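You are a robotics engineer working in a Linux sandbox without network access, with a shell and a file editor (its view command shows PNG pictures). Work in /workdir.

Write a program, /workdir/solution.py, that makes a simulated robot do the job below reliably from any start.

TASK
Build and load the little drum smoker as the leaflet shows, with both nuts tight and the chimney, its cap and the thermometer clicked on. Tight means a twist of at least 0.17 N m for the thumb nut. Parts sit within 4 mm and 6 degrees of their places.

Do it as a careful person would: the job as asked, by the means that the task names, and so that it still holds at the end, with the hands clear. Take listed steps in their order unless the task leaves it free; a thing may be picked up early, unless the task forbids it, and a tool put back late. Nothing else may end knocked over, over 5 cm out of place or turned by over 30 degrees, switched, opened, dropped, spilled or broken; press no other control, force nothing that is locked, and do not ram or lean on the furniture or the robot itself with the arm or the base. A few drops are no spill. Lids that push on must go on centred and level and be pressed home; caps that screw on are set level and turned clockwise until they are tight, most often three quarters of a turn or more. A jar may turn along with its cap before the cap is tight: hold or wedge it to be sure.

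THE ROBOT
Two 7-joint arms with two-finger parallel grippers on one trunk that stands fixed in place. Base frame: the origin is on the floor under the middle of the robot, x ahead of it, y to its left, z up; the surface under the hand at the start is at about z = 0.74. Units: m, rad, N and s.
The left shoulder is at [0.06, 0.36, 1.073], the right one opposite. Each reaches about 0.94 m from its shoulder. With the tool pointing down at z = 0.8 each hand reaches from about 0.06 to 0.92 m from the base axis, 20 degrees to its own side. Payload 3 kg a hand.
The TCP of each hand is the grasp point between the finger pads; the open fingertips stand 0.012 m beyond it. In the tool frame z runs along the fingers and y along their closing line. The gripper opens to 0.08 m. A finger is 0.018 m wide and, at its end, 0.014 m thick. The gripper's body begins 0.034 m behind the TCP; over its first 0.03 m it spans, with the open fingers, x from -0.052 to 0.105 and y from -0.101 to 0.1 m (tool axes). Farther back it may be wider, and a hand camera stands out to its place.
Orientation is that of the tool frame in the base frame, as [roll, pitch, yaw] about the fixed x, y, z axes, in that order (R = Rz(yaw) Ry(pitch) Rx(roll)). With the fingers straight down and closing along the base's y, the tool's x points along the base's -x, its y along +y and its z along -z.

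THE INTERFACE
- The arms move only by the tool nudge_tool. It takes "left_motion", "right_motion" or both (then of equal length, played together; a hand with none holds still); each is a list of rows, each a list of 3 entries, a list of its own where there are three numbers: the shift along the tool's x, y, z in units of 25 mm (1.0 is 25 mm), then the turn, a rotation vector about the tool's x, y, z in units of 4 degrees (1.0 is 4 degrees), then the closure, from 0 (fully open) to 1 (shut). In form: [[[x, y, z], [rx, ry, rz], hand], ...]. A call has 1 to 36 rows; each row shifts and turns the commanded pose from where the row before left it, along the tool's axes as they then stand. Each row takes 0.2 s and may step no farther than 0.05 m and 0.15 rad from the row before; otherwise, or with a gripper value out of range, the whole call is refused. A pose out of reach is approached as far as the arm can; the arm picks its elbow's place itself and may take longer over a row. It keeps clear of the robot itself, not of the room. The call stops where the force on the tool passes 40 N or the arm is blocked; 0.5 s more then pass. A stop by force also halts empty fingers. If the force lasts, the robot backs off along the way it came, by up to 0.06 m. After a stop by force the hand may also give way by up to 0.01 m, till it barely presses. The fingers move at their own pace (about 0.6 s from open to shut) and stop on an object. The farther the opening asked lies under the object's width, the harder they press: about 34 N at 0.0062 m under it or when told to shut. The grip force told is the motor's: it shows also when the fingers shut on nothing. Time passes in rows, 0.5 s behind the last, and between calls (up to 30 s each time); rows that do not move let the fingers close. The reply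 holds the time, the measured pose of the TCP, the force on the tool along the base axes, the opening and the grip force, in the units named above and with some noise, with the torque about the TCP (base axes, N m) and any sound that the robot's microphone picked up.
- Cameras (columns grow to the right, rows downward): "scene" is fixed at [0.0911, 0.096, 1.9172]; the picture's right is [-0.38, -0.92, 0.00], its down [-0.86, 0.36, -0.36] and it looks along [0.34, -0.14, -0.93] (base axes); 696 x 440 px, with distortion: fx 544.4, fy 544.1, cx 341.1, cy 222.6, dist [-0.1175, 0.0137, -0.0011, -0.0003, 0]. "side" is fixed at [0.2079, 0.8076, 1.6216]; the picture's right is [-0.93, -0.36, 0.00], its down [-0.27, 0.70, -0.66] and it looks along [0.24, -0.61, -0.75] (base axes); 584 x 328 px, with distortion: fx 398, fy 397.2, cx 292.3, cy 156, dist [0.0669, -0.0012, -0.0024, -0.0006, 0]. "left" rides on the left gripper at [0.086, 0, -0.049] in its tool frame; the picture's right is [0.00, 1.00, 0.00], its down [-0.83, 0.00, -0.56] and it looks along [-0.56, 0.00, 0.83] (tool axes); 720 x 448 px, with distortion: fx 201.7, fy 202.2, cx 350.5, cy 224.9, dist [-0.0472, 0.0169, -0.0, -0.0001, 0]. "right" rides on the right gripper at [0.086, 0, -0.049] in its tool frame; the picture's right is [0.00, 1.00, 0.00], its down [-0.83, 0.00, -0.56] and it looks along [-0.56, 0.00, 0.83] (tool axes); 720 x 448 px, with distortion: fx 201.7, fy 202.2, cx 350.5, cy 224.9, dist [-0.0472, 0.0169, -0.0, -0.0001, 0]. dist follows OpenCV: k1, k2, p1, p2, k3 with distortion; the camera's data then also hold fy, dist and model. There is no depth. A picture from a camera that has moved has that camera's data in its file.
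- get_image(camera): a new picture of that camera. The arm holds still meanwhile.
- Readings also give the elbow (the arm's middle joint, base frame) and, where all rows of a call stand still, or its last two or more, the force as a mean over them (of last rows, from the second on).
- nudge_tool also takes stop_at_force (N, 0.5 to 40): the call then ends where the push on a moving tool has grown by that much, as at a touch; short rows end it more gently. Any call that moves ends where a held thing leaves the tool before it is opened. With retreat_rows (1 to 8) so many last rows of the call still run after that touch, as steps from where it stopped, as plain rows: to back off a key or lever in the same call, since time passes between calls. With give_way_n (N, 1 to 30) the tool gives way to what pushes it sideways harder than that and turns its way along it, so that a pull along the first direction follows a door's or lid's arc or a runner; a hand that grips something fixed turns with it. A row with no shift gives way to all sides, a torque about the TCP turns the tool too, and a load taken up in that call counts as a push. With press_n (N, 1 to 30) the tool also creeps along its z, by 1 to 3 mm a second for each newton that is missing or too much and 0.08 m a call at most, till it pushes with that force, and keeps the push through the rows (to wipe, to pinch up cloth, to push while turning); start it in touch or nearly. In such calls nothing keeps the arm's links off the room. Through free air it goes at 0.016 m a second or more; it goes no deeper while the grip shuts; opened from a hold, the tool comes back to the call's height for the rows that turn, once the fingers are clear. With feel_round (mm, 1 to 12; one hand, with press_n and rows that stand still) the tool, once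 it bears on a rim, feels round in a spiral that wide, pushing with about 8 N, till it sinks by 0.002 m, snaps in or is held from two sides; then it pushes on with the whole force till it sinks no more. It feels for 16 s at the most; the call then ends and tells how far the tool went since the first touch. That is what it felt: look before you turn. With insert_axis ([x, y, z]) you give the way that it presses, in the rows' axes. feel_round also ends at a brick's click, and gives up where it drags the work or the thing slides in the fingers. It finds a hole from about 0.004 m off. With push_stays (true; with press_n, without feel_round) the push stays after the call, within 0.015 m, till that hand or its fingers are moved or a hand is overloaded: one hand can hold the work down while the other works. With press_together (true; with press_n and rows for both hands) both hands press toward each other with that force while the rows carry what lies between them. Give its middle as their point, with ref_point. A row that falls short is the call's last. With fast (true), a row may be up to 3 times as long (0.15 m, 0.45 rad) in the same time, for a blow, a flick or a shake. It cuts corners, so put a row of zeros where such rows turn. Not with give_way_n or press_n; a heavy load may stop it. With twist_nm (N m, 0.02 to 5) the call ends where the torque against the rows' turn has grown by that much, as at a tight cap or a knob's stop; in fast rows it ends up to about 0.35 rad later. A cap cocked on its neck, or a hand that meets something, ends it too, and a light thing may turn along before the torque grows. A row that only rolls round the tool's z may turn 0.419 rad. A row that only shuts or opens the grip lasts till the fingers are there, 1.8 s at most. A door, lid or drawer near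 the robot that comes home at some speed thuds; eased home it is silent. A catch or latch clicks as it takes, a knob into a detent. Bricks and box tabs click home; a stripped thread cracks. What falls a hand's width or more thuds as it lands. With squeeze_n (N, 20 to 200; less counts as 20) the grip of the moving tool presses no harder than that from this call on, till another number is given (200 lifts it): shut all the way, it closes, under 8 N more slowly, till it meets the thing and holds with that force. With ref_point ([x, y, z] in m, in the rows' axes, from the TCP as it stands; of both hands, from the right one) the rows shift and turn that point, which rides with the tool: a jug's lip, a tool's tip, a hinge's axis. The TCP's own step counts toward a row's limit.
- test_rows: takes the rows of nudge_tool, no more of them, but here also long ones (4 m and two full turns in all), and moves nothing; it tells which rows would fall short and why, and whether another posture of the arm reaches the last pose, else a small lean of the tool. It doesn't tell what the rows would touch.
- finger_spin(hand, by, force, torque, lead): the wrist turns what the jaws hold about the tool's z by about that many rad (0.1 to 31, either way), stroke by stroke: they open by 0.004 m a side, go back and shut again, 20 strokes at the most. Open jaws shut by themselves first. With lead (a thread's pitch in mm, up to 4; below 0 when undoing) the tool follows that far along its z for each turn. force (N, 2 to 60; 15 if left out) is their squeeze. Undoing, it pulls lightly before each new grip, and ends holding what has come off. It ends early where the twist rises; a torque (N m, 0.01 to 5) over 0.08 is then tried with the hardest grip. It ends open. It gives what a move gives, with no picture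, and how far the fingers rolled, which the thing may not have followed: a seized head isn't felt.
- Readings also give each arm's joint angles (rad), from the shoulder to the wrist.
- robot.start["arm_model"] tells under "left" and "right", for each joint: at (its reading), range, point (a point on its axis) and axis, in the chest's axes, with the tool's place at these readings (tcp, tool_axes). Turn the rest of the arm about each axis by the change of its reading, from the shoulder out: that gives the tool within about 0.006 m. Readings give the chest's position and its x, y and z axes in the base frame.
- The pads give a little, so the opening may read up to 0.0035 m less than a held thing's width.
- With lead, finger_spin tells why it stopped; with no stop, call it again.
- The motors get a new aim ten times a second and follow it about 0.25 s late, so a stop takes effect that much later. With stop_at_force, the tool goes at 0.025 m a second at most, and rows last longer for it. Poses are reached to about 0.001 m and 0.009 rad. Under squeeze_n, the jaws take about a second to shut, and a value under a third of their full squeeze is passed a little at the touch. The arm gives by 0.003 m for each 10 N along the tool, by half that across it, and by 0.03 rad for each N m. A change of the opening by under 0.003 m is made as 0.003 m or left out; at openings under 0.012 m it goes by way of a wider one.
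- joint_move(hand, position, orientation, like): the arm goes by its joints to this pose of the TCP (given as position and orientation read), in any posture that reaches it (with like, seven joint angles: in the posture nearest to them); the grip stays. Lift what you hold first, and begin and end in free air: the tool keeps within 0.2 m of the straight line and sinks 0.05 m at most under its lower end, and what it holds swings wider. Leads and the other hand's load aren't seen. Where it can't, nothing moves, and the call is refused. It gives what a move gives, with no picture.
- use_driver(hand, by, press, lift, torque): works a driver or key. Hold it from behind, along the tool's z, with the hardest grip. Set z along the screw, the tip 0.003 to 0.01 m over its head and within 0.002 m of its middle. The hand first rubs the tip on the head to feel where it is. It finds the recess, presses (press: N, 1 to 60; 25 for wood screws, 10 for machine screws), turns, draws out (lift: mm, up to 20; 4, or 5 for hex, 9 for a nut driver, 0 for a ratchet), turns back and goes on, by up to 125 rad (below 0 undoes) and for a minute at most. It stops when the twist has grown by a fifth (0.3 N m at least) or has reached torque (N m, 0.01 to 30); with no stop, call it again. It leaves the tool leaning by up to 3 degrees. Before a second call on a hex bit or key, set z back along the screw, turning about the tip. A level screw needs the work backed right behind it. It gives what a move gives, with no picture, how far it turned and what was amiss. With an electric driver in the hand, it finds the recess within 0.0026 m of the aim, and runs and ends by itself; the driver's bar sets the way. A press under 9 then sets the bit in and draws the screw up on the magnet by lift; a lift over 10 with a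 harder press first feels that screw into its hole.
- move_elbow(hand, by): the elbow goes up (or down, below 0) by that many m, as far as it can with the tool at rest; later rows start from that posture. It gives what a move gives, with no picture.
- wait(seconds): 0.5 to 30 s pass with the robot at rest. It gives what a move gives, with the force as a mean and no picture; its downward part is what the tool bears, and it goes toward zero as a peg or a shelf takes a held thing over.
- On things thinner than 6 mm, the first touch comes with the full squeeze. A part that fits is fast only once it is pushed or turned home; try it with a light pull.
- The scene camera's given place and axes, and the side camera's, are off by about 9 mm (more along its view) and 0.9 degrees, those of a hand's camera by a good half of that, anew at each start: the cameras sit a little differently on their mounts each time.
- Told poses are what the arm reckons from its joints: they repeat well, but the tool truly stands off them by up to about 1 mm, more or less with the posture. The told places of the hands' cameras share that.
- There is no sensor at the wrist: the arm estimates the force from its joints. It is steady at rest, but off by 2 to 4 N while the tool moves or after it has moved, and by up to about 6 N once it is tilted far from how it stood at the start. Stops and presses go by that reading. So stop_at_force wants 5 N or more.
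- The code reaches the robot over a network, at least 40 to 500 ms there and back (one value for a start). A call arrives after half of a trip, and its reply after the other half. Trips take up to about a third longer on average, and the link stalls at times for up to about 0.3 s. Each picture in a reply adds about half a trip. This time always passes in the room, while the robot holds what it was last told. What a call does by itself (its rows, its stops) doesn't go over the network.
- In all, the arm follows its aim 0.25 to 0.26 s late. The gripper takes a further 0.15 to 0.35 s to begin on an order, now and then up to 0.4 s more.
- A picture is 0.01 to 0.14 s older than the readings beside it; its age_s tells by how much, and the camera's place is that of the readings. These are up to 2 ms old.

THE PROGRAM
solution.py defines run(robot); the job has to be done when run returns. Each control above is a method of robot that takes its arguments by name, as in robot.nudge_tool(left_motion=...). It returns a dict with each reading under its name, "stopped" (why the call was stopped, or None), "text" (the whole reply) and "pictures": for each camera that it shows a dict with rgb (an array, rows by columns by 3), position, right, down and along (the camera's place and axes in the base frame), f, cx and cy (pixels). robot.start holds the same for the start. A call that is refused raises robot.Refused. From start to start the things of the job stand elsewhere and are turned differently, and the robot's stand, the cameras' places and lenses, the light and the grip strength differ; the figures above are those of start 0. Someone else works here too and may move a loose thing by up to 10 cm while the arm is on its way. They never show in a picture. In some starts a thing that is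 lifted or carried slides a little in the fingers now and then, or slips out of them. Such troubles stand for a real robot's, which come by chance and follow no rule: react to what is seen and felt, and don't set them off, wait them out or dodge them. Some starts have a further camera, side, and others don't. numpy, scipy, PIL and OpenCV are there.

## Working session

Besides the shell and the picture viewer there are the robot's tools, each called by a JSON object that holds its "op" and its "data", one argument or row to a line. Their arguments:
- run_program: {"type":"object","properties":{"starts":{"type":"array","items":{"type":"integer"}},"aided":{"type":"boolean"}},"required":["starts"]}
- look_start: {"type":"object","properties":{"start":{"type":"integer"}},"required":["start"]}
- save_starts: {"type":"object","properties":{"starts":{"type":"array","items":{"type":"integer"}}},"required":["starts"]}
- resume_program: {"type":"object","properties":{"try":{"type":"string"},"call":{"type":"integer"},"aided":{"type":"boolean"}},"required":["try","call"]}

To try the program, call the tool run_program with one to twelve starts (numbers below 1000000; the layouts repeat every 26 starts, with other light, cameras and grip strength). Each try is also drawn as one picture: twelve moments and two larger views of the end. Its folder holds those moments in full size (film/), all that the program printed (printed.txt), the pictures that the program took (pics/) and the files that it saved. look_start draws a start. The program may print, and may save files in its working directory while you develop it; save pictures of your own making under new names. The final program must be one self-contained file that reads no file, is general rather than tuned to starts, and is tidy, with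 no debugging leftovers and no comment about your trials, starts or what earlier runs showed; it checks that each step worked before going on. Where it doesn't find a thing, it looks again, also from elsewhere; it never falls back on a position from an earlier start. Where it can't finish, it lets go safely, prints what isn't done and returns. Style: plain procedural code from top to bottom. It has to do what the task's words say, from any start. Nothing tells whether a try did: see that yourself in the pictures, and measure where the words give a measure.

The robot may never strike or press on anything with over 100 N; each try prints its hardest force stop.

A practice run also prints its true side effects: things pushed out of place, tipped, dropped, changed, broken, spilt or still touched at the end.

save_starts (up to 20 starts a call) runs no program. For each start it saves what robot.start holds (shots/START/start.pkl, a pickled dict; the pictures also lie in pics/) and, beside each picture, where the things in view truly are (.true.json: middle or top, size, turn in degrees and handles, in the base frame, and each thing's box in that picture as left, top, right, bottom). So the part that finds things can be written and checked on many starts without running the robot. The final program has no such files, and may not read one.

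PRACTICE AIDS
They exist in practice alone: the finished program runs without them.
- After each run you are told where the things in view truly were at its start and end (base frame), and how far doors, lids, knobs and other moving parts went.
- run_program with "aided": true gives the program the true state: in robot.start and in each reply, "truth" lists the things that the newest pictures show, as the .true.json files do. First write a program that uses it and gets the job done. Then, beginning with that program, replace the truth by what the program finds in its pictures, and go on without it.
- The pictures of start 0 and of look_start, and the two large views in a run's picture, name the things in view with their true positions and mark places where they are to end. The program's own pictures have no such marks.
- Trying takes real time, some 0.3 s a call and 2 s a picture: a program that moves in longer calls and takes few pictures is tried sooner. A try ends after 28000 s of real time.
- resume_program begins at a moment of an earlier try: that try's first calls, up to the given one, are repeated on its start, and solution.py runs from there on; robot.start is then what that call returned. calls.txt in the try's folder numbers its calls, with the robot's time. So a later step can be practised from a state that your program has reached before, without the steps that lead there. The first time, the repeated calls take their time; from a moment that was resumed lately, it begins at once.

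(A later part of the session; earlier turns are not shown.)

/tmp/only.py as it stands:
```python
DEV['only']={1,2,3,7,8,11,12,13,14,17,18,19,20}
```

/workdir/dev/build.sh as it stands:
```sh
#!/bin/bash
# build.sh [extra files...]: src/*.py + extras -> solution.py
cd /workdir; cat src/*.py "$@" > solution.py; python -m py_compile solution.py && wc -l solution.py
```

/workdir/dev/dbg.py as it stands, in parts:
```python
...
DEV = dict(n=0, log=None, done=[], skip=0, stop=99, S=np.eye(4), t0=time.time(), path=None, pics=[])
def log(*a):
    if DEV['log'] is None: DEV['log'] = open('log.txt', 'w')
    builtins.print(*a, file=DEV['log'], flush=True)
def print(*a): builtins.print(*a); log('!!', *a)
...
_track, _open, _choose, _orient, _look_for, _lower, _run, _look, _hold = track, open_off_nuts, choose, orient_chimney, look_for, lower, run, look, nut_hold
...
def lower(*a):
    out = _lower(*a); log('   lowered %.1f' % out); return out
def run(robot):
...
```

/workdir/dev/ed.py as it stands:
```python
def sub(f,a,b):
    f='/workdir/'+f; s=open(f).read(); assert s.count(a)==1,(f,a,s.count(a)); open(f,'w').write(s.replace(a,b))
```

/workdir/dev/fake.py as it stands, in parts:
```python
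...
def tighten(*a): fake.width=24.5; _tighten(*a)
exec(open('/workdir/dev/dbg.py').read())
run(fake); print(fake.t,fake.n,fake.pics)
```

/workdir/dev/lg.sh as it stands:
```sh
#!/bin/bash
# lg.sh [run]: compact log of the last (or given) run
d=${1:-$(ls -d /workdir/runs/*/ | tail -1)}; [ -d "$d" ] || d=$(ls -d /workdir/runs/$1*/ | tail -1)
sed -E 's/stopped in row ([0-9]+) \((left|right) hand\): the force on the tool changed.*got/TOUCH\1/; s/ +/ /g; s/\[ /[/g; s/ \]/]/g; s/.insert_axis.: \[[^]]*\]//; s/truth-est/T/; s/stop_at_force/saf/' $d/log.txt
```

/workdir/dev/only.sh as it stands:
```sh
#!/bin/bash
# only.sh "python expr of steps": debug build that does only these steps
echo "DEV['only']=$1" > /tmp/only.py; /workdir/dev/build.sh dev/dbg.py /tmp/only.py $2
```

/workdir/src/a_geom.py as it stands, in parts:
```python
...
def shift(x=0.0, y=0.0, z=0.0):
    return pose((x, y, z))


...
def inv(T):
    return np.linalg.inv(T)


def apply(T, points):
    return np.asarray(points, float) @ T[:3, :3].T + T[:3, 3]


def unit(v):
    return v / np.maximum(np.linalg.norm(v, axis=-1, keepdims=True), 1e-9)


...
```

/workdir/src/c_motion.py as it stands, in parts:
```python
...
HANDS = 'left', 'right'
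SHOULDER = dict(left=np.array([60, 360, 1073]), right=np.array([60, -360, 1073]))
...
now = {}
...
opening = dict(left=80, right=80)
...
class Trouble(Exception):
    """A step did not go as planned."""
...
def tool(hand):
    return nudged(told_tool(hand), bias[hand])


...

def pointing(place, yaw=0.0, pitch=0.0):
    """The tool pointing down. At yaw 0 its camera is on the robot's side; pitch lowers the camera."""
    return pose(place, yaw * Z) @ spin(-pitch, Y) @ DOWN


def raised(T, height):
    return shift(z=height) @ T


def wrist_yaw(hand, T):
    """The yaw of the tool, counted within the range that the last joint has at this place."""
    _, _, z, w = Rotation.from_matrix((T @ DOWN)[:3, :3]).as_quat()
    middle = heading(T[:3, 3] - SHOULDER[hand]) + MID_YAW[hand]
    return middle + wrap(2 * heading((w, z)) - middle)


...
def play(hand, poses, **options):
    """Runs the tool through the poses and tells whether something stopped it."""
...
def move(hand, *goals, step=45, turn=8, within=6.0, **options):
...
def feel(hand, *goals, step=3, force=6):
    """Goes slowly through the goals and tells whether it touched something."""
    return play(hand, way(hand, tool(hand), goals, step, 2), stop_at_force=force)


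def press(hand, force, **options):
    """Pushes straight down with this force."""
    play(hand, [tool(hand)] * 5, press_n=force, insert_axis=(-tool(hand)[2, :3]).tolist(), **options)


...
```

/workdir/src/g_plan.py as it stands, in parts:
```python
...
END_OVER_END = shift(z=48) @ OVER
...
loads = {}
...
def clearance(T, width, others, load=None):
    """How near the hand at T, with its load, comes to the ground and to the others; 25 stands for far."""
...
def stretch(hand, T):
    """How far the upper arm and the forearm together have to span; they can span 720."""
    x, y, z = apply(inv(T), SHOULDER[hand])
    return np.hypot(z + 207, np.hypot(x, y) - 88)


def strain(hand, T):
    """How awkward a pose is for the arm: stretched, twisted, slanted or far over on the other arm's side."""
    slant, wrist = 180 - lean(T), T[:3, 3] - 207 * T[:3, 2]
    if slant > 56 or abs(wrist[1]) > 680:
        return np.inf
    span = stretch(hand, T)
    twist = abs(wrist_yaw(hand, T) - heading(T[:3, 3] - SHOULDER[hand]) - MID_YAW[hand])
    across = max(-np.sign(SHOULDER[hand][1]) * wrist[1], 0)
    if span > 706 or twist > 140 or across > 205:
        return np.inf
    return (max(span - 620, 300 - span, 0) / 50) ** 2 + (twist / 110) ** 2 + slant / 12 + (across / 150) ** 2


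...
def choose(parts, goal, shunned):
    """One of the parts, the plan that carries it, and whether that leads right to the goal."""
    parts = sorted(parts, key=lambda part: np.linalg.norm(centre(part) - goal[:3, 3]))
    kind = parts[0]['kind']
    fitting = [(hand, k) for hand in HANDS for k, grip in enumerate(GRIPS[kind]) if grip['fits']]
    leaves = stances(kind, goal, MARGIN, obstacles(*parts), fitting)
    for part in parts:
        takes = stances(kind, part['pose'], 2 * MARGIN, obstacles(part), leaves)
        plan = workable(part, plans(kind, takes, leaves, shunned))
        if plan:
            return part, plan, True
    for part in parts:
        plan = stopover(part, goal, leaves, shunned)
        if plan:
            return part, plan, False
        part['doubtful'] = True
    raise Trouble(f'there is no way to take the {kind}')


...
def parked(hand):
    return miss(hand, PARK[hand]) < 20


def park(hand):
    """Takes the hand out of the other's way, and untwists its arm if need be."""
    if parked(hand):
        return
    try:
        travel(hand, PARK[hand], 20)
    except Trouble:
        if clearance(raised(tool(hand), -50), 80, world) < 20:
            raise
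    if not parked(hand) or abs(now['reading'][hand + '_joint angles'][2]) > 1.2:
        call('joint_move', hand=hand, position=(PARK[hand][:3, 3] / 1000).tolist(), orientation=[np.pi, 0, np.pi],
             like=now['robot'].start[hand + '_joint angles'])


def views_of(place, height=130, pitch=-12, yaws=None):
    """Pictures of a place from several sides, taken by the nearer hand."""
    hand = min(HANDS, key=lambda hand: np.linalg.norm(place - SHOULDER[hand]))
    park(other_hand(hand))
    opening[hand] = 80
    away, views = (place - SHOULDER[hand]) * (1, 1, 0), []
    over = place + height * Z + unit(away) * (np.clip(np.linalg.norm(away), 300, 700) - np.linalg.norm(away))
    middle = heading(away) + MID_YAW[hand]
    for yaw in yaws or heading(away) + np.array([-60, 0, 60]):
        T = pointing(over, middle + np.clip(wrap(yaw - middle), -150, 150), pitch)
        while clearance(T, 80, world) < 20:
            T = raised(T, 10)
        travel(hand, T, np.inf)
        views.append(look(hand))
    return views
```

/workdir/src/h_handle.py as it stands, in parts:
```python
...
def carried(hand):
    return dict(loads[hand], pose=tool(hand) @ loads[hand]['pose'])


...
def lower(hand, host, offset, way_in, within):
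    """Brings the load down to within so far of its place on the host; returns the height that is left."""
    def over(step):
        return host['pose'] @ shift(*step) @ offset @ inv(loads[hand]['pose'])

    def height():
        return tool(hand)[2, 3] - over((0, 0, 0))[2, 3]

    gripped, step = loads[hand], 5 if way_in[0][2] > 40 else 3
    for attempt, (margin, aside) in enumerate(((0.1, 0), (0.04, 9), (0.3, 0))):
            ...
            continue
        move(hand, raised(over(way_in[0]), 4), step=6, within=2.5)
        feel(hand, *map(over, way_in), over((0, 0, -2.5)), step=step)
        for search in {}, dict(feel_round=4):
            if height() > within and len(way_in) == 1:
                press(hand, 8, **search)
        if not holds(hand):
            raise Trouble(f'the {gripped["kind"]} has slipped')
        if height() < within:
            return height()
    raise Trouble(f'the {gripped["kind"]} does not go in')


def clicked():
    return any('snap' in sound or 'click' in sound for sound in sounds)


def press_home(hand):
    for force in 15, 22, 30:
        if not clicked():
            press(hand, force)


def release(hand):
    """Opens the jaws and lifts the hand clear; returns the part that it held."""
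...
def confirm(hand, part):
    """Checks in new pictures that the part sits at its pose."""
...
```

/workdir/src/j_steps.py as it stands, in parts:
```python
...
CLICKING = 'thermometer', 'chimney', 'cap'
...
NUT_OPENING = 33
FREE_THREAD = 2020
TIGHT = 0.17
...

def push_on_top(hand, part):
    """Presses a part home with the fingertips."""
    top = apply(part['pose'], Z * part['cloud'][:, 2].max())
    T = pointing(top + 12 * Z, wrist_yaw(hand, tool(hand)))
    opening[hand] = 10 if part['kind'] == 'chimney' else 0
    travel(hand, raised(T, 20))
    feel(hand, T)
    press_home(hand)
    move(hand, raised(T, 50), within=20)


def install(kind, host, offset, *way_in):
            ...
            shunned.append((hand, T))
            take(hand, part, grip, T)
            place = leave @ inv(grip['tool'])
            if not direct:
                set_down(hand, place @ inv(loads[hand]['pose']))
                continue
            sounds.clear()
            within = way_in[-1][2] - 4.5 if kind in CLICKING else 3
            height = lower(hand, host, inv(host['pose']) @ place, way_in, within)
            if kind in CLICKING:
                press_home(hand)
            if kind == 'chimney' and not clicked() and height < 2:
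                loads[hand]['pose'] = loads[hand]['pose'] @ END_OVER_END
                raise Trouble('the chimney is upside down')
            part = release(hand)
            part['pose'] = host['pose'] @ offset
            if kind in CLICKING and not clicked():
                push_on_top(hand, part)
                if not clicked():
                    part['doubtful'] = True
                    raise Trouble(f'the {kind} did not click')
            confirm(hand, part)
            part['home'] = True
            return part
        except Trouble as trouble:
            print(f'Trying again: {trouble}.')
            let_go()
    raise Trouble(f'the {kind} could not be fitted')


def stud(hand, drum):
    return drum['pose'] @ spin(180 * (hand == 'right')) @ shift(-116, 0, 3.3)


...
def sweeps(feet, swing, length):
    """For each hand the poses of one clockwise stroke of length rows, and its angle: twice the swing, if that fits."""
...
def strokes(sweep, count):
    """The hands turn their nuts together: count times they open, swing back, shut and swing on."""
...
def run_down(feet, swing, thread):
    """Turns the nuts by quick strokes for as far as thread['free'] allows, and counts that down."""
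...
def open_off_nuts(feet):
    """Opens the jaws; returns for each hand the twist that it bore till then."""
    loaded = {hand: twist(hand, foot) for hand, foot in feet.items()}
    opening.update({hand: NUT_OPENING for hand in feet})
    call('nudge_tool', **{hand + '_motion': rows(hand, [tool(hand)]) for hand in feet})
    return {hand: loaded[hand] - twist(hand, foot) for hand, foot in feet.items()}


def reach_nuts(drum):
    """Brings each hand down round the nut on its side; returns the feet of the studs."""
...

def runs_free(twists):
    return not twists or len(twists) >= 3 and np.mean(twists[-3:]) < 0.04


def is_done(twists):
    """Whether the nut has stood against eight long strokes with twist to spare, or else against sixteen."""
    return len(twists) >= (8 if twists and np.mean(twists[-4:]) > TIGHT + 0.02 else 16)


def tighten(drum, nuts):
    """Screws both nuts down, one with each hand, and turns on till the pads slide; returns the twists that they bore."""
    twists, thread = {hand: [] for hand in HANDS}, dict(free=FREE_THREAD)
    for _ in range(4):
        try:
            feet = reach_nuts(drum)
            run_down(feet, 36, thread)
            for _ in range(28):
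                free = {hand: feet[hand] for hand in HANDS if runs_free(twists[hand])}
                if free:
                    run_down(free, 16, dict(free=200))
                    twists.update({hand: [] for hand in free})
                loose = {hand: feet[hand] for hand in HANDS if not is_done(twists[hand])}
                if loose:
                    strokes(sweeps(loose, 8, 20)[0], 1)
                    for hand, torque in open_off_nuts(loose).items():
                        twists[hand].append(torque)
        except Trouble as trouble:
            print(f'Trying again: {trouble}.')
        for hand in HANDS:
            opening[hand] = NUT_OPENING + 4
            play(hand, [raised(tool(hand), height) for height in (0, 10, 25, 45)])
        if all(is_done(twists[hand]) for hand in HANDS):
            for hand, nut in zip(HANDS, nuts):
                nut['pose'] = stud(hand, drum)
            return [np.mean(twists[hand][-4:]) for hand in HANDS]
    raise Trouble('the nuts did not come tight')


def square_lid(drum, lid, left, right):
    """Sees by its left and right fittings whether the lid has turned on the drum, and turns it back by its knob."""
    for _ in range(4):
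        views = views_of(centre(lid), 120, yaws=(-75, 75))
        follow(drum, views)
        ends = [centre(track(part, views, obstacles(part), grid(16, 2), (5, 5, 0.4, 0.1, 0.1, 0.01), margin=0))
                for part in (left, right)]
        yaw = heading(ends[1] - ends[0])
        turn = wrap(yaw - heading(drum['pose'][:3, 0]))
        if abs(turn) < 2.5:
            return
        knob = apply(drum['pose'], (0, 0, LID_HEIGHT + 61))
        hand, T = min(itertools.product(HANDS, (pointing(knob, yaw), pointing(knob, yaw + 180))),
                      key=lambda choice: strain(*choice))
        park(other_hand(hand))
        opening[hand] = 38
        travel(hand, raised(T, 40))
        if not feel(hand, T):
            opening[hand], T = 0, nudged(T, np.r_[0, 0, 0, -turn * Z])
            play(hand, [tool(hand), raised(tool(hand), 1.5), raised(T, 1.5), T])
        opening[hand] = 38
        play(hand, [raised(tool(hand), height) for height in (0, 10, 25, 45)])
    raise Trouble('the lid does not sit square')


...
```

```bash
cd /workdir; dev/lg.sh 035 | awk '/== 18/,/== 21/' | cut -c1-200 | grep -v " pic " | uniq | head -90; dev/lg.sh 028 | awk '/== 19/,/== 21/' | cut -c1-200 | grep -v " pic " | tail -32
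```

```text
== 18 install thermometer
 plan thermometer [-161.8 -202.2 -0.5] l0.0 y-90.0 s0.80 right [0. 0. 34.5] pitch 12 cpu 2.6
315 t721/3 r nudge 14 {'fast': True} [-161.9 -202.6 95.] y75 l11.9 F [-0.5 2.1 0.1] Mz-0.09 gap 47.0/0 q3 2.1 
 take [0.3 0.2 0.2 -0.1 0.1 -0.] thermometer [-162. -201.9 -0.3] l0.1 y75.0 s0.64 
317 t725/4 r nudge 14 {'saf': 9} [-162.9 -202.1 33.3] y75 l11.9 F [-0.3 1.2 2.2] Mz-0.02 gap 47.0/0 q3 2.2 
318 t727/3 r nudge 1 [-163.1 -202.5 33.3] y75 l12.0 F [0.1 0.9 1.9] Mz-0.09 gap 34.7/23 q3 2.2 
319 t728/2 r nudge 2 [-162.5 -202.2 99.3] y75 l12.0 F [1.1 1.3 0.5] Mz-0.21 gap 34.7/24 q3 2.0 
320 t729/3 r nudge 1 [-162.6 -202.1 99.] y75 l12.0 F [1.1 1.2 0.8] Mz-0.18 gap 44.8/0 q3 2.1 
321 t730/5 r nudge 1 [-162.2 -202. 129.2] y75 l12.2 F [0. 1.1 1.4] Mz-0.20 gap 0.0/19 q3 2.0 
!! Trying again: practice drop.
322 t733/2 r nudge 6 [-162.5 -202.8 193.8] y75 l12.3 F [-0.2 1.2 0.] Mz-0.15 gap 43.2/0 q3 1.9 
323 t737/4 r nudge 18 {'fast': True} [576.2 -116.6 351.2] y0 l0.2 F [0.3 0.7 -0.3] Mz-0.13 gap 43.2/0 q3 0.5 
324 t740/3 l nudge 13 {'fast': True} [-158.2 -197.1 150.] y-89 l12.2 F [-0.4 -1. -0.8] Mz-0.07 gap 79.9/0 q3 -1.3 
326 t743/2 l nudge 9 {'fast': True} [-157.4 -196.3 149.6] y-30 l11.9 F [-0.4 -0.8 -1.4] Mz-0.11 gap 79.9/0 q3 -1.4 
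328 t746/3 l nudge 9 {'fast': True} [-158.2 -195.9 149.4] y31 l11.9 F [0.1 -0.6 -1.6] Mz-0.09 gap 79.9/0 q3 -1.4 
 look_for thermometer ['thermometer [-169. -197.8 0.8] l57.0 y-166.2 s0.58 ']
330 t754/6 l nudge 12 {'fast': True} [-468.4 -119.1 346.6] y0 l0.3 F [-1.4 -1.3 -1.5] Mz0.00 gap 79.9/0 q3 -1.0 
 plan thermometer [-169. -197.8 0.8] l57.0 y-166.2 s0.58 right [-2. 0. 33.] pitch 35 cpu 2.0
332 t759/5 r nudge 21 {'fast': True} [-162.6 -219.9 79.3] y194 l22.1 F [-0.2 1.3 1.4] Mz-0.19 gap 47.2/0 q3 2.4 
 take [3.2 -4.9 -0. -0. 0. -0.9] thermometer [-164.1 -194.6 0.8] l57.0 y-167.1 s0.28 
!! Trying again: the thermometer is not where it was.
334 t765/5 r nudge 21 {'fast': True} [576.5 -120.5 350.4] y-0 l0.2 F [0.3 1.6 1.3] Mz0.00 gap 47.2/0 q3 0.4 
335 t768/3 l nudge 13 {'fast': True} [-155.1 -198.1 150.] y-90 l12.2 F [-2.1 -2.1 -0.9] Mz-0.09 gap 79.9/0 q3 -1.3 
337 t771/2 l nudge 9 {'fast': True} [-156.9 -197.2 148.7] y-30 l11.8 F [-0.4 -0.6 -1.1] Mz-0.07 gap 79.9/0 q3 -1.4 
339 t774/2 l nudge 9 {'fast': True} [-156.3 -197.4 149.6] y30 l11.8 F [-0.7 -1.2 -0.2] Mz0.03 gap 79.9/0 q3 -1.4 
 look_for thermometer ['thermometer [-164.2 -196.2 0.4] l57.7 y-166.2 s0.64 ']
341 test left hand would fall short: row 5, 6, 7, 8, 9 (row 5: the arm would meet the robot's body; short by 0.001 m and 0.14 rad; another posture of the arm reaches the last pose
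342 test left hand would fall short: row 5, 6, 7, 8, 9 (row 5: the arm would meet the robot's body; short by 0.001 m and 0.14 rad; another posture of the arm reaches the last pose
343 test left hand would fall short: row 5, 6, 7, 8, 9, 10 (row 5: the arm would meet the robot's body; short by 0.001 m and 0.07 rad; another posture of the arm reaches the last 
344 test left hand would fall short: row 5, 6, 7, 8, 9, 10 (row 5: the arm would meet the robot's body; short by 0.001 m and 0.07 rad; another posture of the arm reaches the last 
345 test left hand would fall short: row 6, 7, 8, 9, 10 (row 6: the arm would meet the robot's body; short by 0.006 m and 0.75 rad; another posture of the arm reaches the last pos
346 test left hand would fall short: row 6, 7, 8, 9, 10 (row 6: the arm would meet the robot's body; short by 0.006 m and 0.75 rad; another posture of the arm reaches the last pos
347 test left hand would fall short: row 6, 7, 8, 9, 10 (row 6: the arm would meet the robot's body; short by 0.005 m and 0.663 rad; another posture of the arm reaches the last po
348 test left hand would fall short: row 6, 7, 8, 9, 10 (row 6: the arm would meet the robot's body; short by 0.005 m and 0.663 rad; another posture of the arm reaches the last po
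349 test left hand would fall short: row 6, 7, 8 (row 6: the arm would meet the robot's body; short by 0.002 m and 0.279 rad; another posture of the arm reaches the last pose)
350 test left hand would fall short: row 6, 7, 8 (row 6: the arm would meet the robot's body; short by 0.002 m and 0.279 rad; another posture of the arm reaches the last pose)
351 t781/3 l nudge 12 {'fast': True} [-467.9 -118.9 346.7] y0 l0.2 F [-0.5 -1.2 -0.6] Mz0.02 gap 79.9/0 q3 -1.0 
 plan thermometer [-164.2 -196.2 0.4] l57.7 y-166.2 s0.64 right [-2. 0. 33.] pitch 45 cpu 1.9
353 t787/4 r nudge 20 {'fast': True} [-160.8 -223.2 77.2] y179 l15.2 F [0.7 1.9 1.4] Mz0.04 gap 47.2/0 q3 0.8 
 take [0.1 0. -0.1 -0. 0. -0.] thermometer [-164.3 -196.1 0.4] l57.6 y166.3 s0.54 
355 t790/3 r nudge 13 {'saf': 9} [-161.7 -223. 20.6] y179 l14.8 F [0.9 3.1 1.6] Mz-0.11 gap 47.2/0 q3 0.7 
356 t792/3 r nudge 1 [-161.6 -223.3 20.2] y179 l14.8 F [0.5 2.8 1.5] Mz-0.10 gap 34.9/24 q3 0.7 
357 t796/9 r nudge 19 [-42.6 1.7 288.5] y134 l45.5 F [-0.6 3.4 2.2] Mz0.15 gap 34.9/24 q3 1.3 
 measure_load [0. 0. -0.2 0. -0. 0.] thermometer [-43.9 0.5 254.7] l0.1 y134.5 s0.39 
 follow [0.1 0.2 0.5 0. 0. -0.] lid [1.4 0.1 182.1] l0.1 y-90.5 s0.59 T[-0.1 0.4 0.5] tilt 0 yaw -90.0
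359 t798/5 r nudge 2 [-43.4 2. 279.] y135 l45.2 F [-1. 2.7 0.6] Mz0.21 gap 34.9/24 q3 1.2 
360 t800/9 r nudge 10 {'saf': 6} [-43.1 2. 265.] y134 l45.1 F [0.4 2.3 -0.8] Mz0.14 gap 34.9/24 q3 1.2 TOUCH8 
 lowered 10.4
361 t802/6 r nudge 5 {'press_n': 15} [-43.3 2. 258.6] y134 l45.3 F [-2.3 0.6 12.7] Mz0.22 gap 34.9/24 q3 1.2 
362 t804/7 r nudge 5 {'press_n': 22} [-43.5 2.2 254.6] y134 l45.4 F [-2.9 -0.4 21.4] Mz0.35 gap 34.9/24 q3 1.2 {'heard': 'snap'}
363 t806/4 r nudge 6 [-42.6 1.9 311.6] y134 l45.3 F [0. 3.6 2.5] Mz0.04 gap 42.8/0 q3 1.3 
 confirm [0.1 0.3 0.4 -0.2 -0. 0.] thermometer [-44.8 0.6 221.6] l0.1 y-90.5 s0.55 
## saved 18 at call 364 real 1258 cpu 203
== 19 install chimney
365 t813/8 r nudge 23 {'fast': True} [299.7 -66. 63.2] y-89 l12.1 F [-1.3 1.1 0.5] Mz0.01 gap 79.9/0 q3 1.9 
367 t818/4 r nudge 17 {'fast': True} [298.8 -65.9 62.4] y89 l12.1 F [-0.4 1.1 1.3] Mz-0.03 gap 79.9/0 q3 2.5 
 oriented chimney [321. -66.9 15.4] l90.1 y-91.5 s0.59 [0. 1. -0.]
 plan chimney [321. -66.9 15.4] l90.1 y-91.5 s0.59 STOPOVER right [-4.5 0. 24.] pitch 90 cpu 2.6
370 t823/2 r nudge 6 {'fast': True} [297.2 -66.7 80.] y89 l0.2 F [0.2 2.2 2.3] Mz-0.15 gap 40.9/0 q3 2.2 
 take [0. -0.3 -0.2 -0. 0. -0.1] chimney [321.3 -66.9 15.2] l90.1 y-91.5 s0.64 
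372 t827/4 r nudge 14 {'saf': 9} [297.8 -65.6 19.6] y89 l0.1 F [0.4 1.3 1.2] Mz0.00 gap 40.9/0 q3 2.5 
373 t828/3 r nudge 1 [297.8 -65.6 19.7] y89 l0.1 F [-0.4 1.7 1.4] Mz0.01 gap 28.1/24 q3 2.5 
374 t829/3 r nudge 2 [296.8 -65.4 84.9] y89 l0.1 F [0.5 3. -0.2] Mz-0.07 gap 28.1/24 q3 2.1 
375 t830/2 r nudge 1 [297.3 -65.6 84.7] y89 l0.1 F [0.5 2.1 0.7] Mz-0.10 gap 39.1/0 q3 2.1 
376 t832/2 r nudge 1 [296.8 -65.9 114.4] y89 l0.1 F [-0.2 1.8 1.2] Mz0.02 gap 0.0/19 q3 1.8 
!! Trying again: practice drop.
377 t834/3 r nudge 6 [296.8 -66. 179.3] y89 l0.4 F [-0.3 2.5 0.] Mz-0.08 gap 37.1/0 q3 2.0 
378 t838/4 r nudge 14 {'fast': True} [297. -66. 150.7] y-43 l11.9 F [1.3 2.6 1.] Mz-0.06 gap 79.7/0 q3 2.2 
380 t841/3 r nudge 9 {'fast': True} [295.3 -65.8 149.8] y17 l12.3 F [0.5 1.7 0.6] Mz0.10 gap 79.7/0 q3 2.1 
382 t844/2 r nudge 9 {'fast': True} [297.2 -66.4 150.3] y77 l11.8 F [-0.3 1.8 0.6] Mz0.08 gap 79.7/0 q3 2.2 
 look_for chimney ['chimney [274.7 -64.7 15.3] l90.0 y87.4 s0.48 ']
384 t854/8 r nudge 17 {'fast': True} [299.4 -63.3 149.5] y-84 l10.9 F [-0.1 2.6 1.8] Mz0.03 gap 79.7/0 q3 2.8 {'right hand out of reach, approached as far as the arm can': 'row 13 (row 13: joint 3, 7 
386 t859/3 r nudge 17 {'fast': True} [299.3 -66. 64.] y89 l12.1 F [1.1 2.6 1.2] Mz-0.07 gap 79.7/0 q3 1.0 
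 oriented chimney [321.8 -66. 16.4] l90.0 y-90.9 s0.66 [0. 1. -0.]
388 test right hand would fall short: row 7 (row 7: joint 4 at its end (1 is at the shoulder); short by 0.036 m and 0.0 rad; another posture of the arm reaches the last pose)
 plan chimney [321.8 -66. 16.4] l90.0 y-90.9 s0.66 STOPOVER right [-4.5 0. 24.] pitch 90 cpu 3.2
390 t865/2 r nudge 6 {'fast': True} [297.4 -65.4 80.2] y88 l0.1 F [-0.2 1.4 0.2] Mz-0.01 gap 40.9/0 q3 1.1 
 take [0.1 -0. -0. -0. 0. -0.1] chimney [321.8 -66. 16.4] l90.1 y-91.2 s0.61 
392 t869/4 r nudge 13 {'saf': 9} [298.4 -65.2 21.5] y88 l0.2 F [0.6 1.2 0.9] Mz0.19 gap 40.9/0 q3 0.7 
393 t870/3 r nudge 1 [298.2 -65.2 21.4] y88 l0.3 F [0.8 0.1 1.3] Mz0.07 gap 28.1/24 q3 0.7 
394 t875/11 r nudge 20 [275.5 -213.9 38.6] y-45 l0.5 F [-0.4 0.6 0.7] Mz-0.07 gap 28.1/24 q3 0.2 
395 t877/5 r nudge 6 {'saf': 6} [274.8 -214.4 20.5] y-45 l0.5 F [0.6 -0.7 4.8] Mz0.07 gap 28.1/24 q3 -0.2 TOUCH6 
396 t878/5 r nudge 6 [274.6 -213.9 44.2] y-45 l0.5 F [0.8 0.6 1.] Mz-0.18 gap 37.1/0 q3 0.4 {'right hand out of reach, approached as far as the arm can': 'row 4 (row 4: joint 4 at its end (1 is at the
397 test right hand would fall short: row 1, 2, 3, 4, 5, 6, 7, 8, 9, 10, 11 (row 1: joint 4 at its end (1 is at the shoulder); short by 0.036 m and 0.0 rad; another posture of the
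398 test right hand would fall short: row 1, 2, 3, 4, 5, 6, 7, 8, 9, 10, 11 (row 1: joint 4 at its end (1 is at the shoulder); short by 0.036 m and 0.0 rad; another posture of the
399 test right hand would fall short: row 1, 2, 3, 4, 5, 6, 7, 8, 9, 10 (row 1: joint 4 at its end (1 is at the shoulder); short by 0.036 m and 0.0 rad; another posture of the arm
400 test right hand would fall short: row 1, 2, 3, 4, 5, 6, 7, 8, 9, 10 (row 1: joint 4 at its end (1 is at the shoulder); short by 0.036 m and 0.0 rad; another posture of the arm
401 test right hand would fall short: row 1, 2, 3, 4, 5, 6, 7, 8, 9, 10, 11 (row 1: joint 4 at its end (1 is at the shoulder); short by 0.036 m and 0.0 rad; another posture of the
402 test right hand would fall short: row 1, 2, 3, 4, 5, 6, 7, 8, 9, 10, 11, 12 (row 1: joint 4 at its end (1 is at the shoulder); short by 0.036 m and 0.0 rad; another posture of
403 test right hand would fall short: row 1, 2, 3, 4, 5, 6, 7 (row 1: joint 4 at its end (1 is at the shoulder); short by 0.036 m and 0.0 rad; another posture of the arm reaches t
92 t233/4 r nudge 13 {'saf': 9} [126.5 -225.1 19.8] y180 l49.7 F [-0.6 1.2 0.5] Mz0.08 gap 40.9/0 q3 -0.2 
93 t234/3 r nudge 1 [126.4 -225.1 19.8] y180 l49.7 F [-0.4 1.1 0.4] Mz0.06 gap 28.2/34 q3 -0.2 
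94 t240/14 r nudge 24 [53.2 -1.5 280.8] y90 l40.0 F [-1.8 1.7 -1.2] Mz0.26 gap 28.2/34 q3 -0.5 
 measure_load [-2. -0.1 0.5 -0.1 0.1 0.1] chimney [46.6 -0.8 246.3] l0.3 y89.7 s0.58 
 follow [0.9 0.9 0.6 0. -0. 0.1] lid [1.9 -0.1 182.5] l0.2 y-89.9 s0.73 T[0.4 -0.4 -0.4] tilt 0 yaw -90.0
96 t242/3 r nudge 2 [54.6 -0.4 271.8] y90 l40.4 F [-2.1 1. -1.3] Mz0.21 gap 28.2/34 q3 -0.5 
97 t244/8 r nudge 8 {'saf': 6} [53.7 0.1 256.4] y90 l40.2 F [-2. 1.6 0.1] Mz0.37 gap 28.2/34 q3 -0.4 TOUCH8 
 lowered 1.1
98 t246/9 r nudge 5 {'press_n': 15} [54. 0.2 256.] y90 l40.6 F [-4.9 1.3 14.4] Mz0.40 gap 28.2/34 q3 -0.4 
99 t248/10 r nudge 5 {'press_n': 22} [54.2 0.3 255.1] y90 l40.7 F [-6. 1.2 21.8] Mz0.39 gap 28.2/33 q3 -0.4 {'heard': 'snap'}
100 t251/6 r nudge 6 [53.2 -0.1 308.3] y90 l40.2 F [-1. 0.2 -0.4] Mz0.17 gap 37.2/0 q3 -0.4 
 confirm [0.2 -0.1 -0.2 0.1 0. -0.] chimney [47. 0.1 220.3] l0.2 y-89.9 s0.49 
## saved 19 at call 101 real 449 cpu 60
== 20 install cap
 plan cap [129.8 -131.7 -0.1] l0.0 y-90.0 s0.85 right [0. 0. 15.5] pitch 0 cpu 4.0
103 t260/3 r nudge 11 {'fast': True} [130.7 -131.5 76.] y75 l0.2 F [-1. -1. -1.4] Mz-0.04 gap 48.1/0 q3 -0.4 
 take [0.2 0.1 0.1 0. -0. -0.] cap [129.8 -131.6 0.1] l0.0 y75.0 s0.72 
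105 t264/3 r nudge 14 {'saf': 9} [129.6 -131.9 15.2] y75 l0.2 F [-0.4 1.6 0.2] Mz0.15 gap 48.1/0 q3 -0.3 
106 t266/3 r nudge 1 [129.6 -131.9 15.4] y75 l0.1 F [-0.3 1.4 0.] Mz0.14 gap 36.4/34 q3 -0.3 
107 t269/9 r nudge 13 [46.3 0.6 297.6] y75 l0.1 F [-0.6 0.1 -0.2] Mz0.10 gap 36.4/34 q3 -0.5 
 measure_load [0.1 -0. -0. 0. -0.1 0.] cap [46.8 1. 282.7] l0.3 y75.1 s0.52 
 follow [0.5 -0.8 0.1 0. 0. -0.] chimney [47.8 0.7 220.6] l0.2 y-89.9 s0.71 
109 t272/2 r nudge 2 [48. 0.7 291.2] y75 l0.2 F [-1. 0.9 -0.2] Mz0.06 gap 36.4/34 q3 -0.5 
110 t274/5 r nudge 8 {'saf': 6} [48.2 0.8 275.7] y75 l0.2 F [-1. 1.2 0.7] Mz0.06 gap 36.4/34 q3 -0.5 TOUCH8 
 lowered 1.4
111 t276/6 r nudge 5 {'press_n': 15} [47.9 0.8 274.3] y75 l0.3 F [-4.6 -1. 14.5] Mz0.14 gap 36.4/34 q3 -0.5 {'heard': 'snap'}
112 t279/4 r nudge 6 [47.6 0.5 331.7] y75 l0.3 F [-1. 0. 0.5] Mz-0.14 gap 44.5/0 q3 -0.5 
 confirm [-0. -0.3 -0.1 0.1 -0. -0.] cap [48.1 0.6 258.8] l0.2 y-89.9 s0.55 
## saved 20 at call 113 real 499 cpu 65
!! The smoker is built and loaded.
114 t283/3 r nudge 14 {'fast': True} [577.4 -216.4 348.4] y0 l0.2 F [-0.4 0.8 0.8] Mz0.07 gap 44.5/0 q3 -0.7 
real 502 cpu 65
```

```bash
cd /workdir; cat dev/u2.py dev/u4.py; ls dev/*.pkl; ls shots | tr '\n' ' '
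```

```text
exec(open("/workdir/dev/common.py").read())
def load_world(s):
    w,f=pickle.load(open('/workdir/dev/world%d.pkl'%s,'rb')); fat=lambda x:{**MODELS[x['kind']],**x} if isinstance(x,dict) else x
    world[:]=[fat(p) for p in w]; fixed.clear(); fixed.update({k:fat(v) for k,v in f.items()})
    cal=pickle.load(open('/workdir/dev/cal.pkl','rb'))
    for h in HANDS: mount[h]=cal[s,h][0]
exec(open("/workdir/dev/u2.py").read())
FLIP=os.environ.get('FLIP')
parked=lambda h: True
workable=lambda p,c: c[0][1:] if c else None
at_hand=loose_parts
def install(kind, host, offset, *way_in):
    t=time.time(); o=''; hand='left'; T=leave=PARK['left']
    if kind=='chimney' and FLIP: loose_parts(kind)[0]['pose']=loose_parts(kind)[0]['pose']@END_OVER_END
    for k in range(4):
        try: part, (hand, grip, T, leave), direct = choose(loose_parts(kind), host['pose'] @ offset, []); w=grip['width']; grip=grip['tool']; rest=None if direct else leave@inv(grip)
        except Trouble as e: print('  !!',kind,e); part=loose_parts(kind)[0]; break
        o+='%s%s p%.0f s%.1f/%.1f c%.0f/%.0f'%('STOP ' if rest is not None else '',hand[0],180-lean(grip),strain(hand,T),strain(hand,leave),clearance(T,w+12,obstacles(part)),clearance(leave,w+6,obstacles(part)))
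        if rest is None: break
        part['pose']=rest
    if 'STOP' in o or kind=='chimney' or max(strain(hand,T),strain(hand,leave))>4: print(kind[:4],o,'%.0fs'%(time.time()-t) if time.time()-t>2 else '',end='| ')
    part['pose']=host['pose']@offset; part['home']=True; return part
square_lid=lambda *a:0
def tighten(drum,nuts):
    for h,n in zip(HANDS,nuts):
        n['pose']=stud(h,drum)
    for h in []:
        a=roomy_hold(stud(h,drum),RUN_DOWN); b=roomy_hold(stud(h,drum),TIGHTEN)
        print(h[0],a[2],b[1][:3,3],'%.1f'%max(strain(h,a[0]@spin(y)@a[1]) for y in (-a[2],a[2])),end='| ')
for s in [int(a) for a in sys.argv[1:]] or SURV:
    load_world(s); survey=lambda: world[0]; print('\n==',s,world[0]['pose'][:2,3],end=' ')
    build(['basket', 'fuel', 'drum', 'nuts', 'rods', 'sausages', 'lid', 'thermometer', 'chimney', 'cap', 'last check'])
dev/cal.pkl
dev/m0.pkl
dev/m1.pkl
dev/w.pkl
dev/w0.pkl
dev/w11.pkl
dev/world0.pkl
dev/world11.pkl
dev/world12.pkl
dev/world13.pkl
dev/world17.pkl
dev/world2.pkl
dev/world21.pkl
dev/world24.pkl
dev/world3.pkl
dev/world5.pkl
dev/world7.pkl
dev/world9.pkl
0 1 10 11 12 13 14 15 16 17 18 19 2 20 21 22 23 24 25 3 4 5 6 7 8 9 
```

```bash
cd /workdir; cat > /tmp/e1.py <<'EOF'
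exec(open('/workdir/dev/ed.py').read())
# --- the folded elbow
sub('src/g_plan.py','''def strain(hand, T):
    """How awkward a pose is for the arm: stretched, twisted, slanted or far over on the other arm's side."""
''','''def fold(hand, T):
    """The least span on the way straight up from T; the arm folds down to 205."""
    return stretch(hand, raised(T, max(SHOULDER[hand][2] - apply(T, -207 * Z)[2], 0)))


def strain(hand, T):
    """How awkward a pose is for the arm: stretched, folded, twisted, slanted or far over on the other arm's side."""
''')
sub('src/g_plan.py','''    span = stretch(hand, T)
''','''    span, least = stretch(hand, T), fold(hand, T)
''')
sub('src/g_plan.py','''    if span > 706 or twist > 140 or across > 205:
        return np.inf
    return (max(span - 620, 300 - span, 0) / 50) ** 2 + (twist / 110) ** 2 + slant / 12 + (across / 150) ** 2
''','''    if span > 706 or least < 213 or twist > 140 or across > 205:
        return np.inf
    return np.square([max(span - 620, 0) / 50, max(290 - least, 0) / 35, twist / 110, across / 150]).sum() + slant / 12
''')
sub('src/g_plan.py','''        while clearance(T, 80, world) < 20:
''','''        while fold(hand, T) < 220:
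            T = shift(*10 * unit(away)) @ T
        while clearance(T, 80, world) < 20:
''')
sub('src/g_plan.py','''    kind = parts[0]['kind']
''','''    kind = parts[0]['kind']
    for hand in HANDS:
        if arm_twist(hand) > 1.5:
            park(hand)
''')
sub('src/g_plan.py','''    if not parked(hand) or abs(now['reading'][hand + '_joint angles'][2]) > 1.2:
''','''    if not parked(hand) or arm_twist(hand) > 1.2:
''')
sub('src/c_motion.py','''def pointing(place''','''def squeeze(hand):
    return now['reading'][hand + '_finger_force']


def arm_twist(hand):
    """How far the upper arm has rolled, in rad."""
    return abs(now['reading'][hand + '_joint angles'][2])


def pointing(place''')
# --- clicking parts
sub('src/h_handle.py','''def press_home(hand):
    for force in 15, 22, 30:
        if not clicked():
            press(hand, force)


''','')
sub('src/j_steps.py','''    feel(hand, T)
    press_home(hand)
    move(hand, raised(T, 50), within=20)
''','''    feel(hand, raised(T, -2))
    for force in 22, 30, 35:
        if not clicked():
            press(hand, force)
    move(hand, raised(T, 50), within=20)
''')
sub('src/j_steps.py','''            height = lower(hand, host, inv(host['pose']) @ place, way_in, within)
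            if kind in CLICKING:
                press_home(hand)
            if kind == 'chimney' and not clicked() and height < 2:
                loads[hand]['pose'] = loads[hand]['pose'] @ END_OVER_END
                raise Trouble('the chimney is upside down')
            part = release(hand)
            part['pose'] = host['pose'] @ offset
            if kind in CLICKING and not clicked():
                push_on_top(hand, part)
                if not clicked():
                    part['doubtful'] = True
                    raise Trouble(f'the {kind} did not click')
            confirm(hand, part)
''','''            lower(hand, host, inv(host['pose']) @ place, way_in, within)
            if kind in CLICKING:
                press(hand, 15)
            part = release(hand)
            if kind in CLICKING and not clicked():
                push_on_top(hand, part, host['pose'] @ offset)
            part['pose'] = host['pose'] @ offset
            confirm(hand, part)
''')
s=open('src/j_steps.py').read()
a=s.index('def push_on_top'); b=s.index('def install')
s=s[:a]+'''def push_on_top(hand, part, home):
    """Presses a part to the pose home with the fingertips, till it clicks."""
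    part['doubtful'] = True
    T = pointing(apply(home, Z * (part['cloud'][:, 2].max() + 12)), wrist_yaw(hand, tool(hand)))
    opening[hand] = 10 if part['kind'] == 'chimney' else 0
    above = raised(T, 10 + max((part['pose'] - home)[2, 3], 0))
    move(hand, raised(above, 30), above, within=2.5)
    feel(hand, raised(T, -2))
    for force in 22, 30, 35:
        if not clicked():
            press(hand, force)
    move(hand, raised(T, 50), within=20)
    if not clicked():
        if part['kind'] == 'chimney':
            part['pose'] = home @ END_OVER_END
        raise Trouble(f'the {part["kind"]} did not click')
    part['doubtful'] = False


'''+s[b:]
open('src/j_steps.py','w').write(s)
sub('src/h_handle.py','''    """Brings the load down to within so far of its place on the host; returns the height that is left."""''','''    """Brings the load down to within so far of its place on the host."""''')
sub('src/h_handle.py','''        if height() < within:
            return height()
''','''        if height() < within:
            return
''')
sub('dev/dbg.py','''    out = _lower(*a); log('   lowered %.1f' % out); return out''','''    _lower(*a); log('   lowered %.1f' % (carried(a[0])['pose'] - a[1]['pose'] @ a[2])[2, 3])''')
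EOF
python /tmp/e1.py; sed -n '/^def push_on_top/,/^def stud/p' src/j_steps.py
```

```text
def push_on_top(hand, part, home):
    """Presses a part to the pose home with the fingertips, till it clicks."""
    part['doubtful'] = True
    T = pointing(apply(home, Z * (part['cloud'][:, 2].max() + 12)), wrist_yaw(hand, tool(hand)))
    opening[hand] = 10 if part['kind'] == 'chimney' else 0
    above = raised(T, 10 + max((part['pose'] - home)[2, 3], 0))
    move(hand, raised(above, 30), above, within=2.5)
    feel(hand, raised(T, -2))
    for force in 22, 30, 35:
        if not clicked():
            press(hand, force)
    move(hand, raised(T, 50), within=20)
    if not clicked():
        if part['kind'] == 'chimney':
            part['pose'] = home @ END_OVER_END
        raise Trouble(f'the {part["kind"]} did not click')
    part['doubtful'] = False


def install(kind, host, offset, *way_in):
    """Fits a loose part of this kind at the offset on the host, coming by the steps of way_in; returns it."""
    shunned = []
    for _ in range(10):
        try:
            part, (hand, grip, T, leave), direct = choose(at_hand(kind), host['pose'] @ offset, shunned)
            shunned.append((hand, T))
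            take(hand, part, grip, T)
            place = leave @ inv(grip['tool'])
            if not direct:
                set_down(hand, place @ inv(loads[hand]['pose']))
                continue
            sounds.clear()
            within = way_in[-1][2] - 4.5 if kind in CLICKING else 3
            lower(hand, host, inv(host['pose']) @ place, way_in, within)
            if kind in CLICKING:
                press(hand, 15)
            part = release(hand)
            if kind in CLICKING and not clicked():
                push_on_top(hand, part, host['pose'] @ offset)
            part['pose'] = host['pose'] @ offset
            confirm(hand, part)
            part['home'] = True
            return part
        except Trouble as trouble:
            print(f'Trying again: {trouble}.')
            let_go()
    raise Trouble(f'the {kind} could not be fitted')


def stud(hand, drum):
```

```bash
cd /workdir; cat > /tmp/e2.py <<'EOF'
exec(open('/workdir/dev/ed.py').read())
sub('src/j_steps.py','for force in 22, 30, 35:','for force in 22, 30:')
s=open('src/j_steps.py').read()
a=s.index('def runs_free'); b=s.index('def square_lid')
s=s[:a]+'''def runs_free(twists):
    return not twists or len(twists) >= 3 and np.mean(twists[-3:]) < 0.06


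def is_done(twists, grip):
    """Whether the nut has stood against enough long strokes; a weak grip or a low twist takes more of them."""
    return len(twists) >= max(8 if twists and np.mean(twists[-4:]) > TIGHT + 0.02 else 16, 1060 / max(grip, 22) - 24)


def tighten(drum, nuts):
    """Screws both nuts down, one with each hand, and turns on while the pads slide; returns the twists that they bore."""
    twists, grips, thread = {hand: [] for hand in HANDS}, dict.fromkeys(HANDS, 0), dict(free=FREE_THREAD)
    for _ in range(4):
        try:
            feet = reach_nuts(drum)
            run_down(feet, 36, thread)
            for _ in range(36):
                free = {hand: feet[hand] for hand in HANDS if runs_free(twists[hand])}
                if free:
                    run_down(free, 16, dict(free=260))
                    twists.update({hand: [] for hand in free})
                loose = {hand: feet[hand] for hand in HANDS if not is_done(twists[hand], grips[hand])}
                if loose:
                    strokes(sweeps(loose, 8, 20)[0], 1)
                    grips.update({hand: squeeze(hand) for hand in loose})
                    for hand, torque in open_off_nuts(loose).items():
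                        twists[hand].append(torque)
        except Trouble as trouble:
            print(f'Trying again: {trouble}.')
        for hand in HANDS:
            opening[hand] = NUT_OPENING + 4
            play(hand, [raised(tool(hand), height) for height in (0, 10, 25, 45)])
        if all(is_done(twists[hand], grips[hand]) for hand in HANDS):
            for hand, nut in zip(HANDS, nuts):
                nut['pose'] = stud(hand, drum)
            return [np.mean(twists[hand][-4:]) for hand in HANDS]
    raise Trouble('the nuts did not come tight')


'''+s[b:]
open('src/j_steps.py','w').write(s)
EOF
python /tmp/e2.py
sed -i "s/'nuts', 'rods'/'tight nuts', 'rods'/; s/^parked=lambda h: True/parked=lambda h: True\narm_twist=lambda h: 0/" dev/u4.py
python - <<'EOF'
s=open('/workdir/dev/u4.py').read()
a=s.index('    for h in []:'); b=s.index('for s in [int')
s=s[:a]+'    return [9,9]\nprint0=print\n'+s[b:]
open('/workdir/dev/u4.py','w').write(s)
EOF
time python dev/u4.py 2>&1 | grep -v "nuts bear" | cut -c1-400
```

```text
Still running in the background as job /tmp/bash_jobs.1000/f0c01c13c8d7 (pid 9215).
```

```bash
cat /tmp/bash_jobs.1000/f0c01c13c8d7/stdout; top -bn1 | head -12
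```

```text
top - 20:03:37 up 11:11,  0 users,  load average: 1.00, 0.88, 0.57
Tasks: 84 total, 2 running, 82 sleep, 0 d-sleep, 0 stopped, 0 zombie
%Cpu(s): 51.2 us,  0.0 sy,  0.0 ni, 48.8 id,  0.0 wa,  0.0 hi,  0.0 si,  0.0 st 
MiB Mem :   3984.7 total,   3673.8 free,    351.8 used,    166.5 buff/cache     
MiB Swap:      0.0 total,      0.0 free,      0.0 used.   3633.0 avail Mem 

  PID USER      PR  NI    VIRT    RES    SHR S  %CPU  %MEM     TIME+ COMMAND
 9221 agent     20   0  485508  90032  47252 R  98.0   2.2   9:16.39 python3.13
 5705 root      20   0       0      0      0 I   4.9   0.0   0:59.87 kdamond.0
    1 root      10 -10   66928  14224   9984 S   0.0   0.3   1:44.73 process_a+
    2 root      20   0       0      0      0 S   0.0   0.0   0:00.00 kthreadd
    3 root      20   0       0      0      0 S   0.0   0.0   0:00.00 pool_work+
```

```bash
cd /workdir; cat > /tmp/hook.py <<'EOF'

_run_down = run_down
def run_down(feet, swing, thread):
    if swing == 36 and 'freed' not in DEV:
        DEV['freed'] = 1
        for _ in range(3):
            strokes(sweeps(feet, 8, 20)[0], 1); open_off_nuts(feet)
        thread['free'] -= 4
    _run_down(feet, swing, thread)
EOF
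dev/only.sh "{7,8,9,10,17,18,19,20}" /tmp/hook.py
```

```text
1746 solution.py
```

{"op": "run_program", "data": {
  "starts": [31],
  "aided": true
}}

```text
start 31: the program ran to its end; ended at 689 s after 227 calls; force stops 0; side effects: none; picture: runs/036_start31/film.png
truly, at the start (base frame, m): charcoal basket middle [0.339, -0.339, 0.762], turned 19.0 degrees; briquette middle [0.615, -0.187, 0.769], turned -87.0 degrees; briquette middle [0.557, -0.117, 0.769], turned -147.0 degrees; briquette middle [0.454, -0.168, 0.769], turned 73.0 degrees; briquette middle [0.384, -0.15, 0.769], turned -90.0 degrees; hickory chunk middle [0.268, -0.144, 0.771], turned 13.0 degrees; smoker drum middle [0.538, 0.448, 0.812], turned 156.0 degrees; hanging rod middle [0.311, 0.12, 0.767], turned -90.0 degrees; hanging rod middle [0.366, 0.12, 0.767], turned -90.0 degrees; sausage hanger middle [0.437, 0.26, 0.817], turned 0.0 degrees; sausage hanger middle [0.477, 0.26, 0.817], turned 0.0 degrees; sausage hanger middle [0.517, 0.26, 0.817], turned 0.0 degrees; sausage hanger middle [0.557, 0.26, 0.817], turned 0.0 degrees; smoker lid middle [0.602, -0.328, 0.784], turned 160.0 degrees; thumb nut middle [0.312, -0.005, 0.763], turned -90.0 degrees; thumb nut middle [0.499, -0.102, 0.763], turned -88.0 degrees
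truly, at the end (base frame, m): charcoal basket middle [0.339, -0.339, 0.762], turned 19.0 degrees; briquette middle [0.615, -0.187, 0.769], turned -87.0 degrees; briquette middle [0.557, -0.117, 0.769], turned -147.0 degrees; briquette middle [0.454, -0.168, 0.769], turned 73.0 degrees; briquette middle [0.384, -0.15, 0.769], turned -90.0 degrees; hickory chunk middle [0.268, -0.144, 0.771], turned 13.0 degrees; smoker drum middle [0.519, 0.054, 0.882], turned 90.0 degrees; hanging rod middle [0.312, 0.12, 0.767], turned -90.0 degrees; hanging rod middle [0.367, 0.12, 0.767], turned -90.0 degrees; sausage hanger middle [0.437, 0.26, 0.817], turned 0.0 degrees; sausage hanger middle [0.477, 0.26, 0.817], turned 0.0 degrees; sausage hanger middle [0.517, 0.26, 0.817], turned 0.0 degrees; sausage hanger middle [0.557, 0.26, 0.817], turned 0.0 degrees; smoker lid middle [0.521, 0.055, 0.967], turned -90.0 degrees; thumb nut middle [0.519, 0.17, 0.837], turned -114.0 degrees; thumb nut middle [0.519, -0.062, 0.837], turned -106.0 degrees
The nuts bear 0.13 and 0.18 N m.
Trying again: the cap is not where it was.
Not done: tight nuts.
```

```bash
cd /workdir; cat /tmp/bash_jobs.1000/f0c01c13c8d7/stdout; dev/lg.sh 036 | awk '/== 10/,/== 17/' | grep -E "nuts|twist" | sed -E 's/array//g; s/\(\(\[[0-9]+\., [-0-9]+\., ([0-9]+)\.\]\), ([-0-9]+)\.0\)/\1:\2/g; s/ nuts//; s/.[lr].: //g' | tr '\n' ' ' | sed 's/}/}\n/g'
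```

```text
chim r p45 s3.8/3.8 c3/12 | 
ther r p35 s4.9/3.0 c2/12 3s| chim l p40 s5.1/3.4 c4/7 | 
chim r p40 s5.6/3.4 c4/12 | 
chim STOP r p90 s0.1/0.5 c7/7l p40 s5.6/3.4 c4/7 5s| 
chim STOP r p115 s2.7/2.3 c3/4r p40 s4.4/3.3 c4/12 4s| 
chim r p0 s0.0/0.1 c25/16 | 
  !! thermometer there is no way to take the thermometer
chim r p45 s3.0/3.8 c9/12 | 
ther STOP l p80 s2.3/2.1 c2/12l p45 s1.3/3.7 c6/13 6s| chim STOP r p90 s0.1/0.6 c6/7r p40 s5.0/3.3 c4/12 2s| 
chim r p40 s4.4/3.3 c4/12 | 
chim STOP l p115 s2.3/3.6 c4/4r p40 s5.4/3.3 c4/12 3s| 
chim STOP l p115 s3.9/3.6 c3/4r p40 s5.4/3.3 c4/12 7s| 
chim r p40 s5.1/3.4 c3/12 | 
 843:-102 843:-89  twist {-0.01, 0.03}
  843:-118 843:-106  twist {-0.01, -0.09}
  843:-134 843:-123  twist {0.01, 0.08}
  842:-66 842:-50  841:4 841:20  841:74 841:91  840:146 840:157  839:-145 839:-136  838:-74 838:-66  837:-6 837:2  837:-103 837:-94  837:-104 837:-94  837:-105 837:-95  twist {0.16, 0.05}
  837:-106 837:-96  twist {0.1, 0.03}
  837:-106 837:-97  twist {0.08, 0.13}
  837:-107 837:-98  twist {0.12, 0.1}
  837:-108 837:-98  twist {0.11, 0.17}
  837:-108 837:-98  twist {0.05, 0.11}
  837:-109 837:-100  twist {0.14, 0.15}
  837:-109 837:-100  twist {0.07, 0.21}
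  837:-109 837:-101  twist {0.18, 0.13}
  837:-110 837:-101  twist {0.14, 0.19}
  837:-110 837:-102  twist {0.14, 0.17}
  837:-110 837:-102  twist {-0.02, 0.2}
  837:-111 837:-103  twist {0.15, 0.16}
  837:-111 837:-103  twist {0.18, 0.18}
  837:-112 837:-104  twist {0.07, 0.2}
  837:-112 837:-105  twist {0.18, 0.24}
  837:-113 837:-105  twist {0.09, 0.15}
  837:-112 837:-105  twist {0.1, 0.18}
  837:-113 837:-106  twist {0.1, 0.2}
  837:-113 837:-106  twist {0.18, 0.17}
  837:-114 837:-106  twist {0.12}
 !! The bear 0.13 and 0.18 N m. 
```

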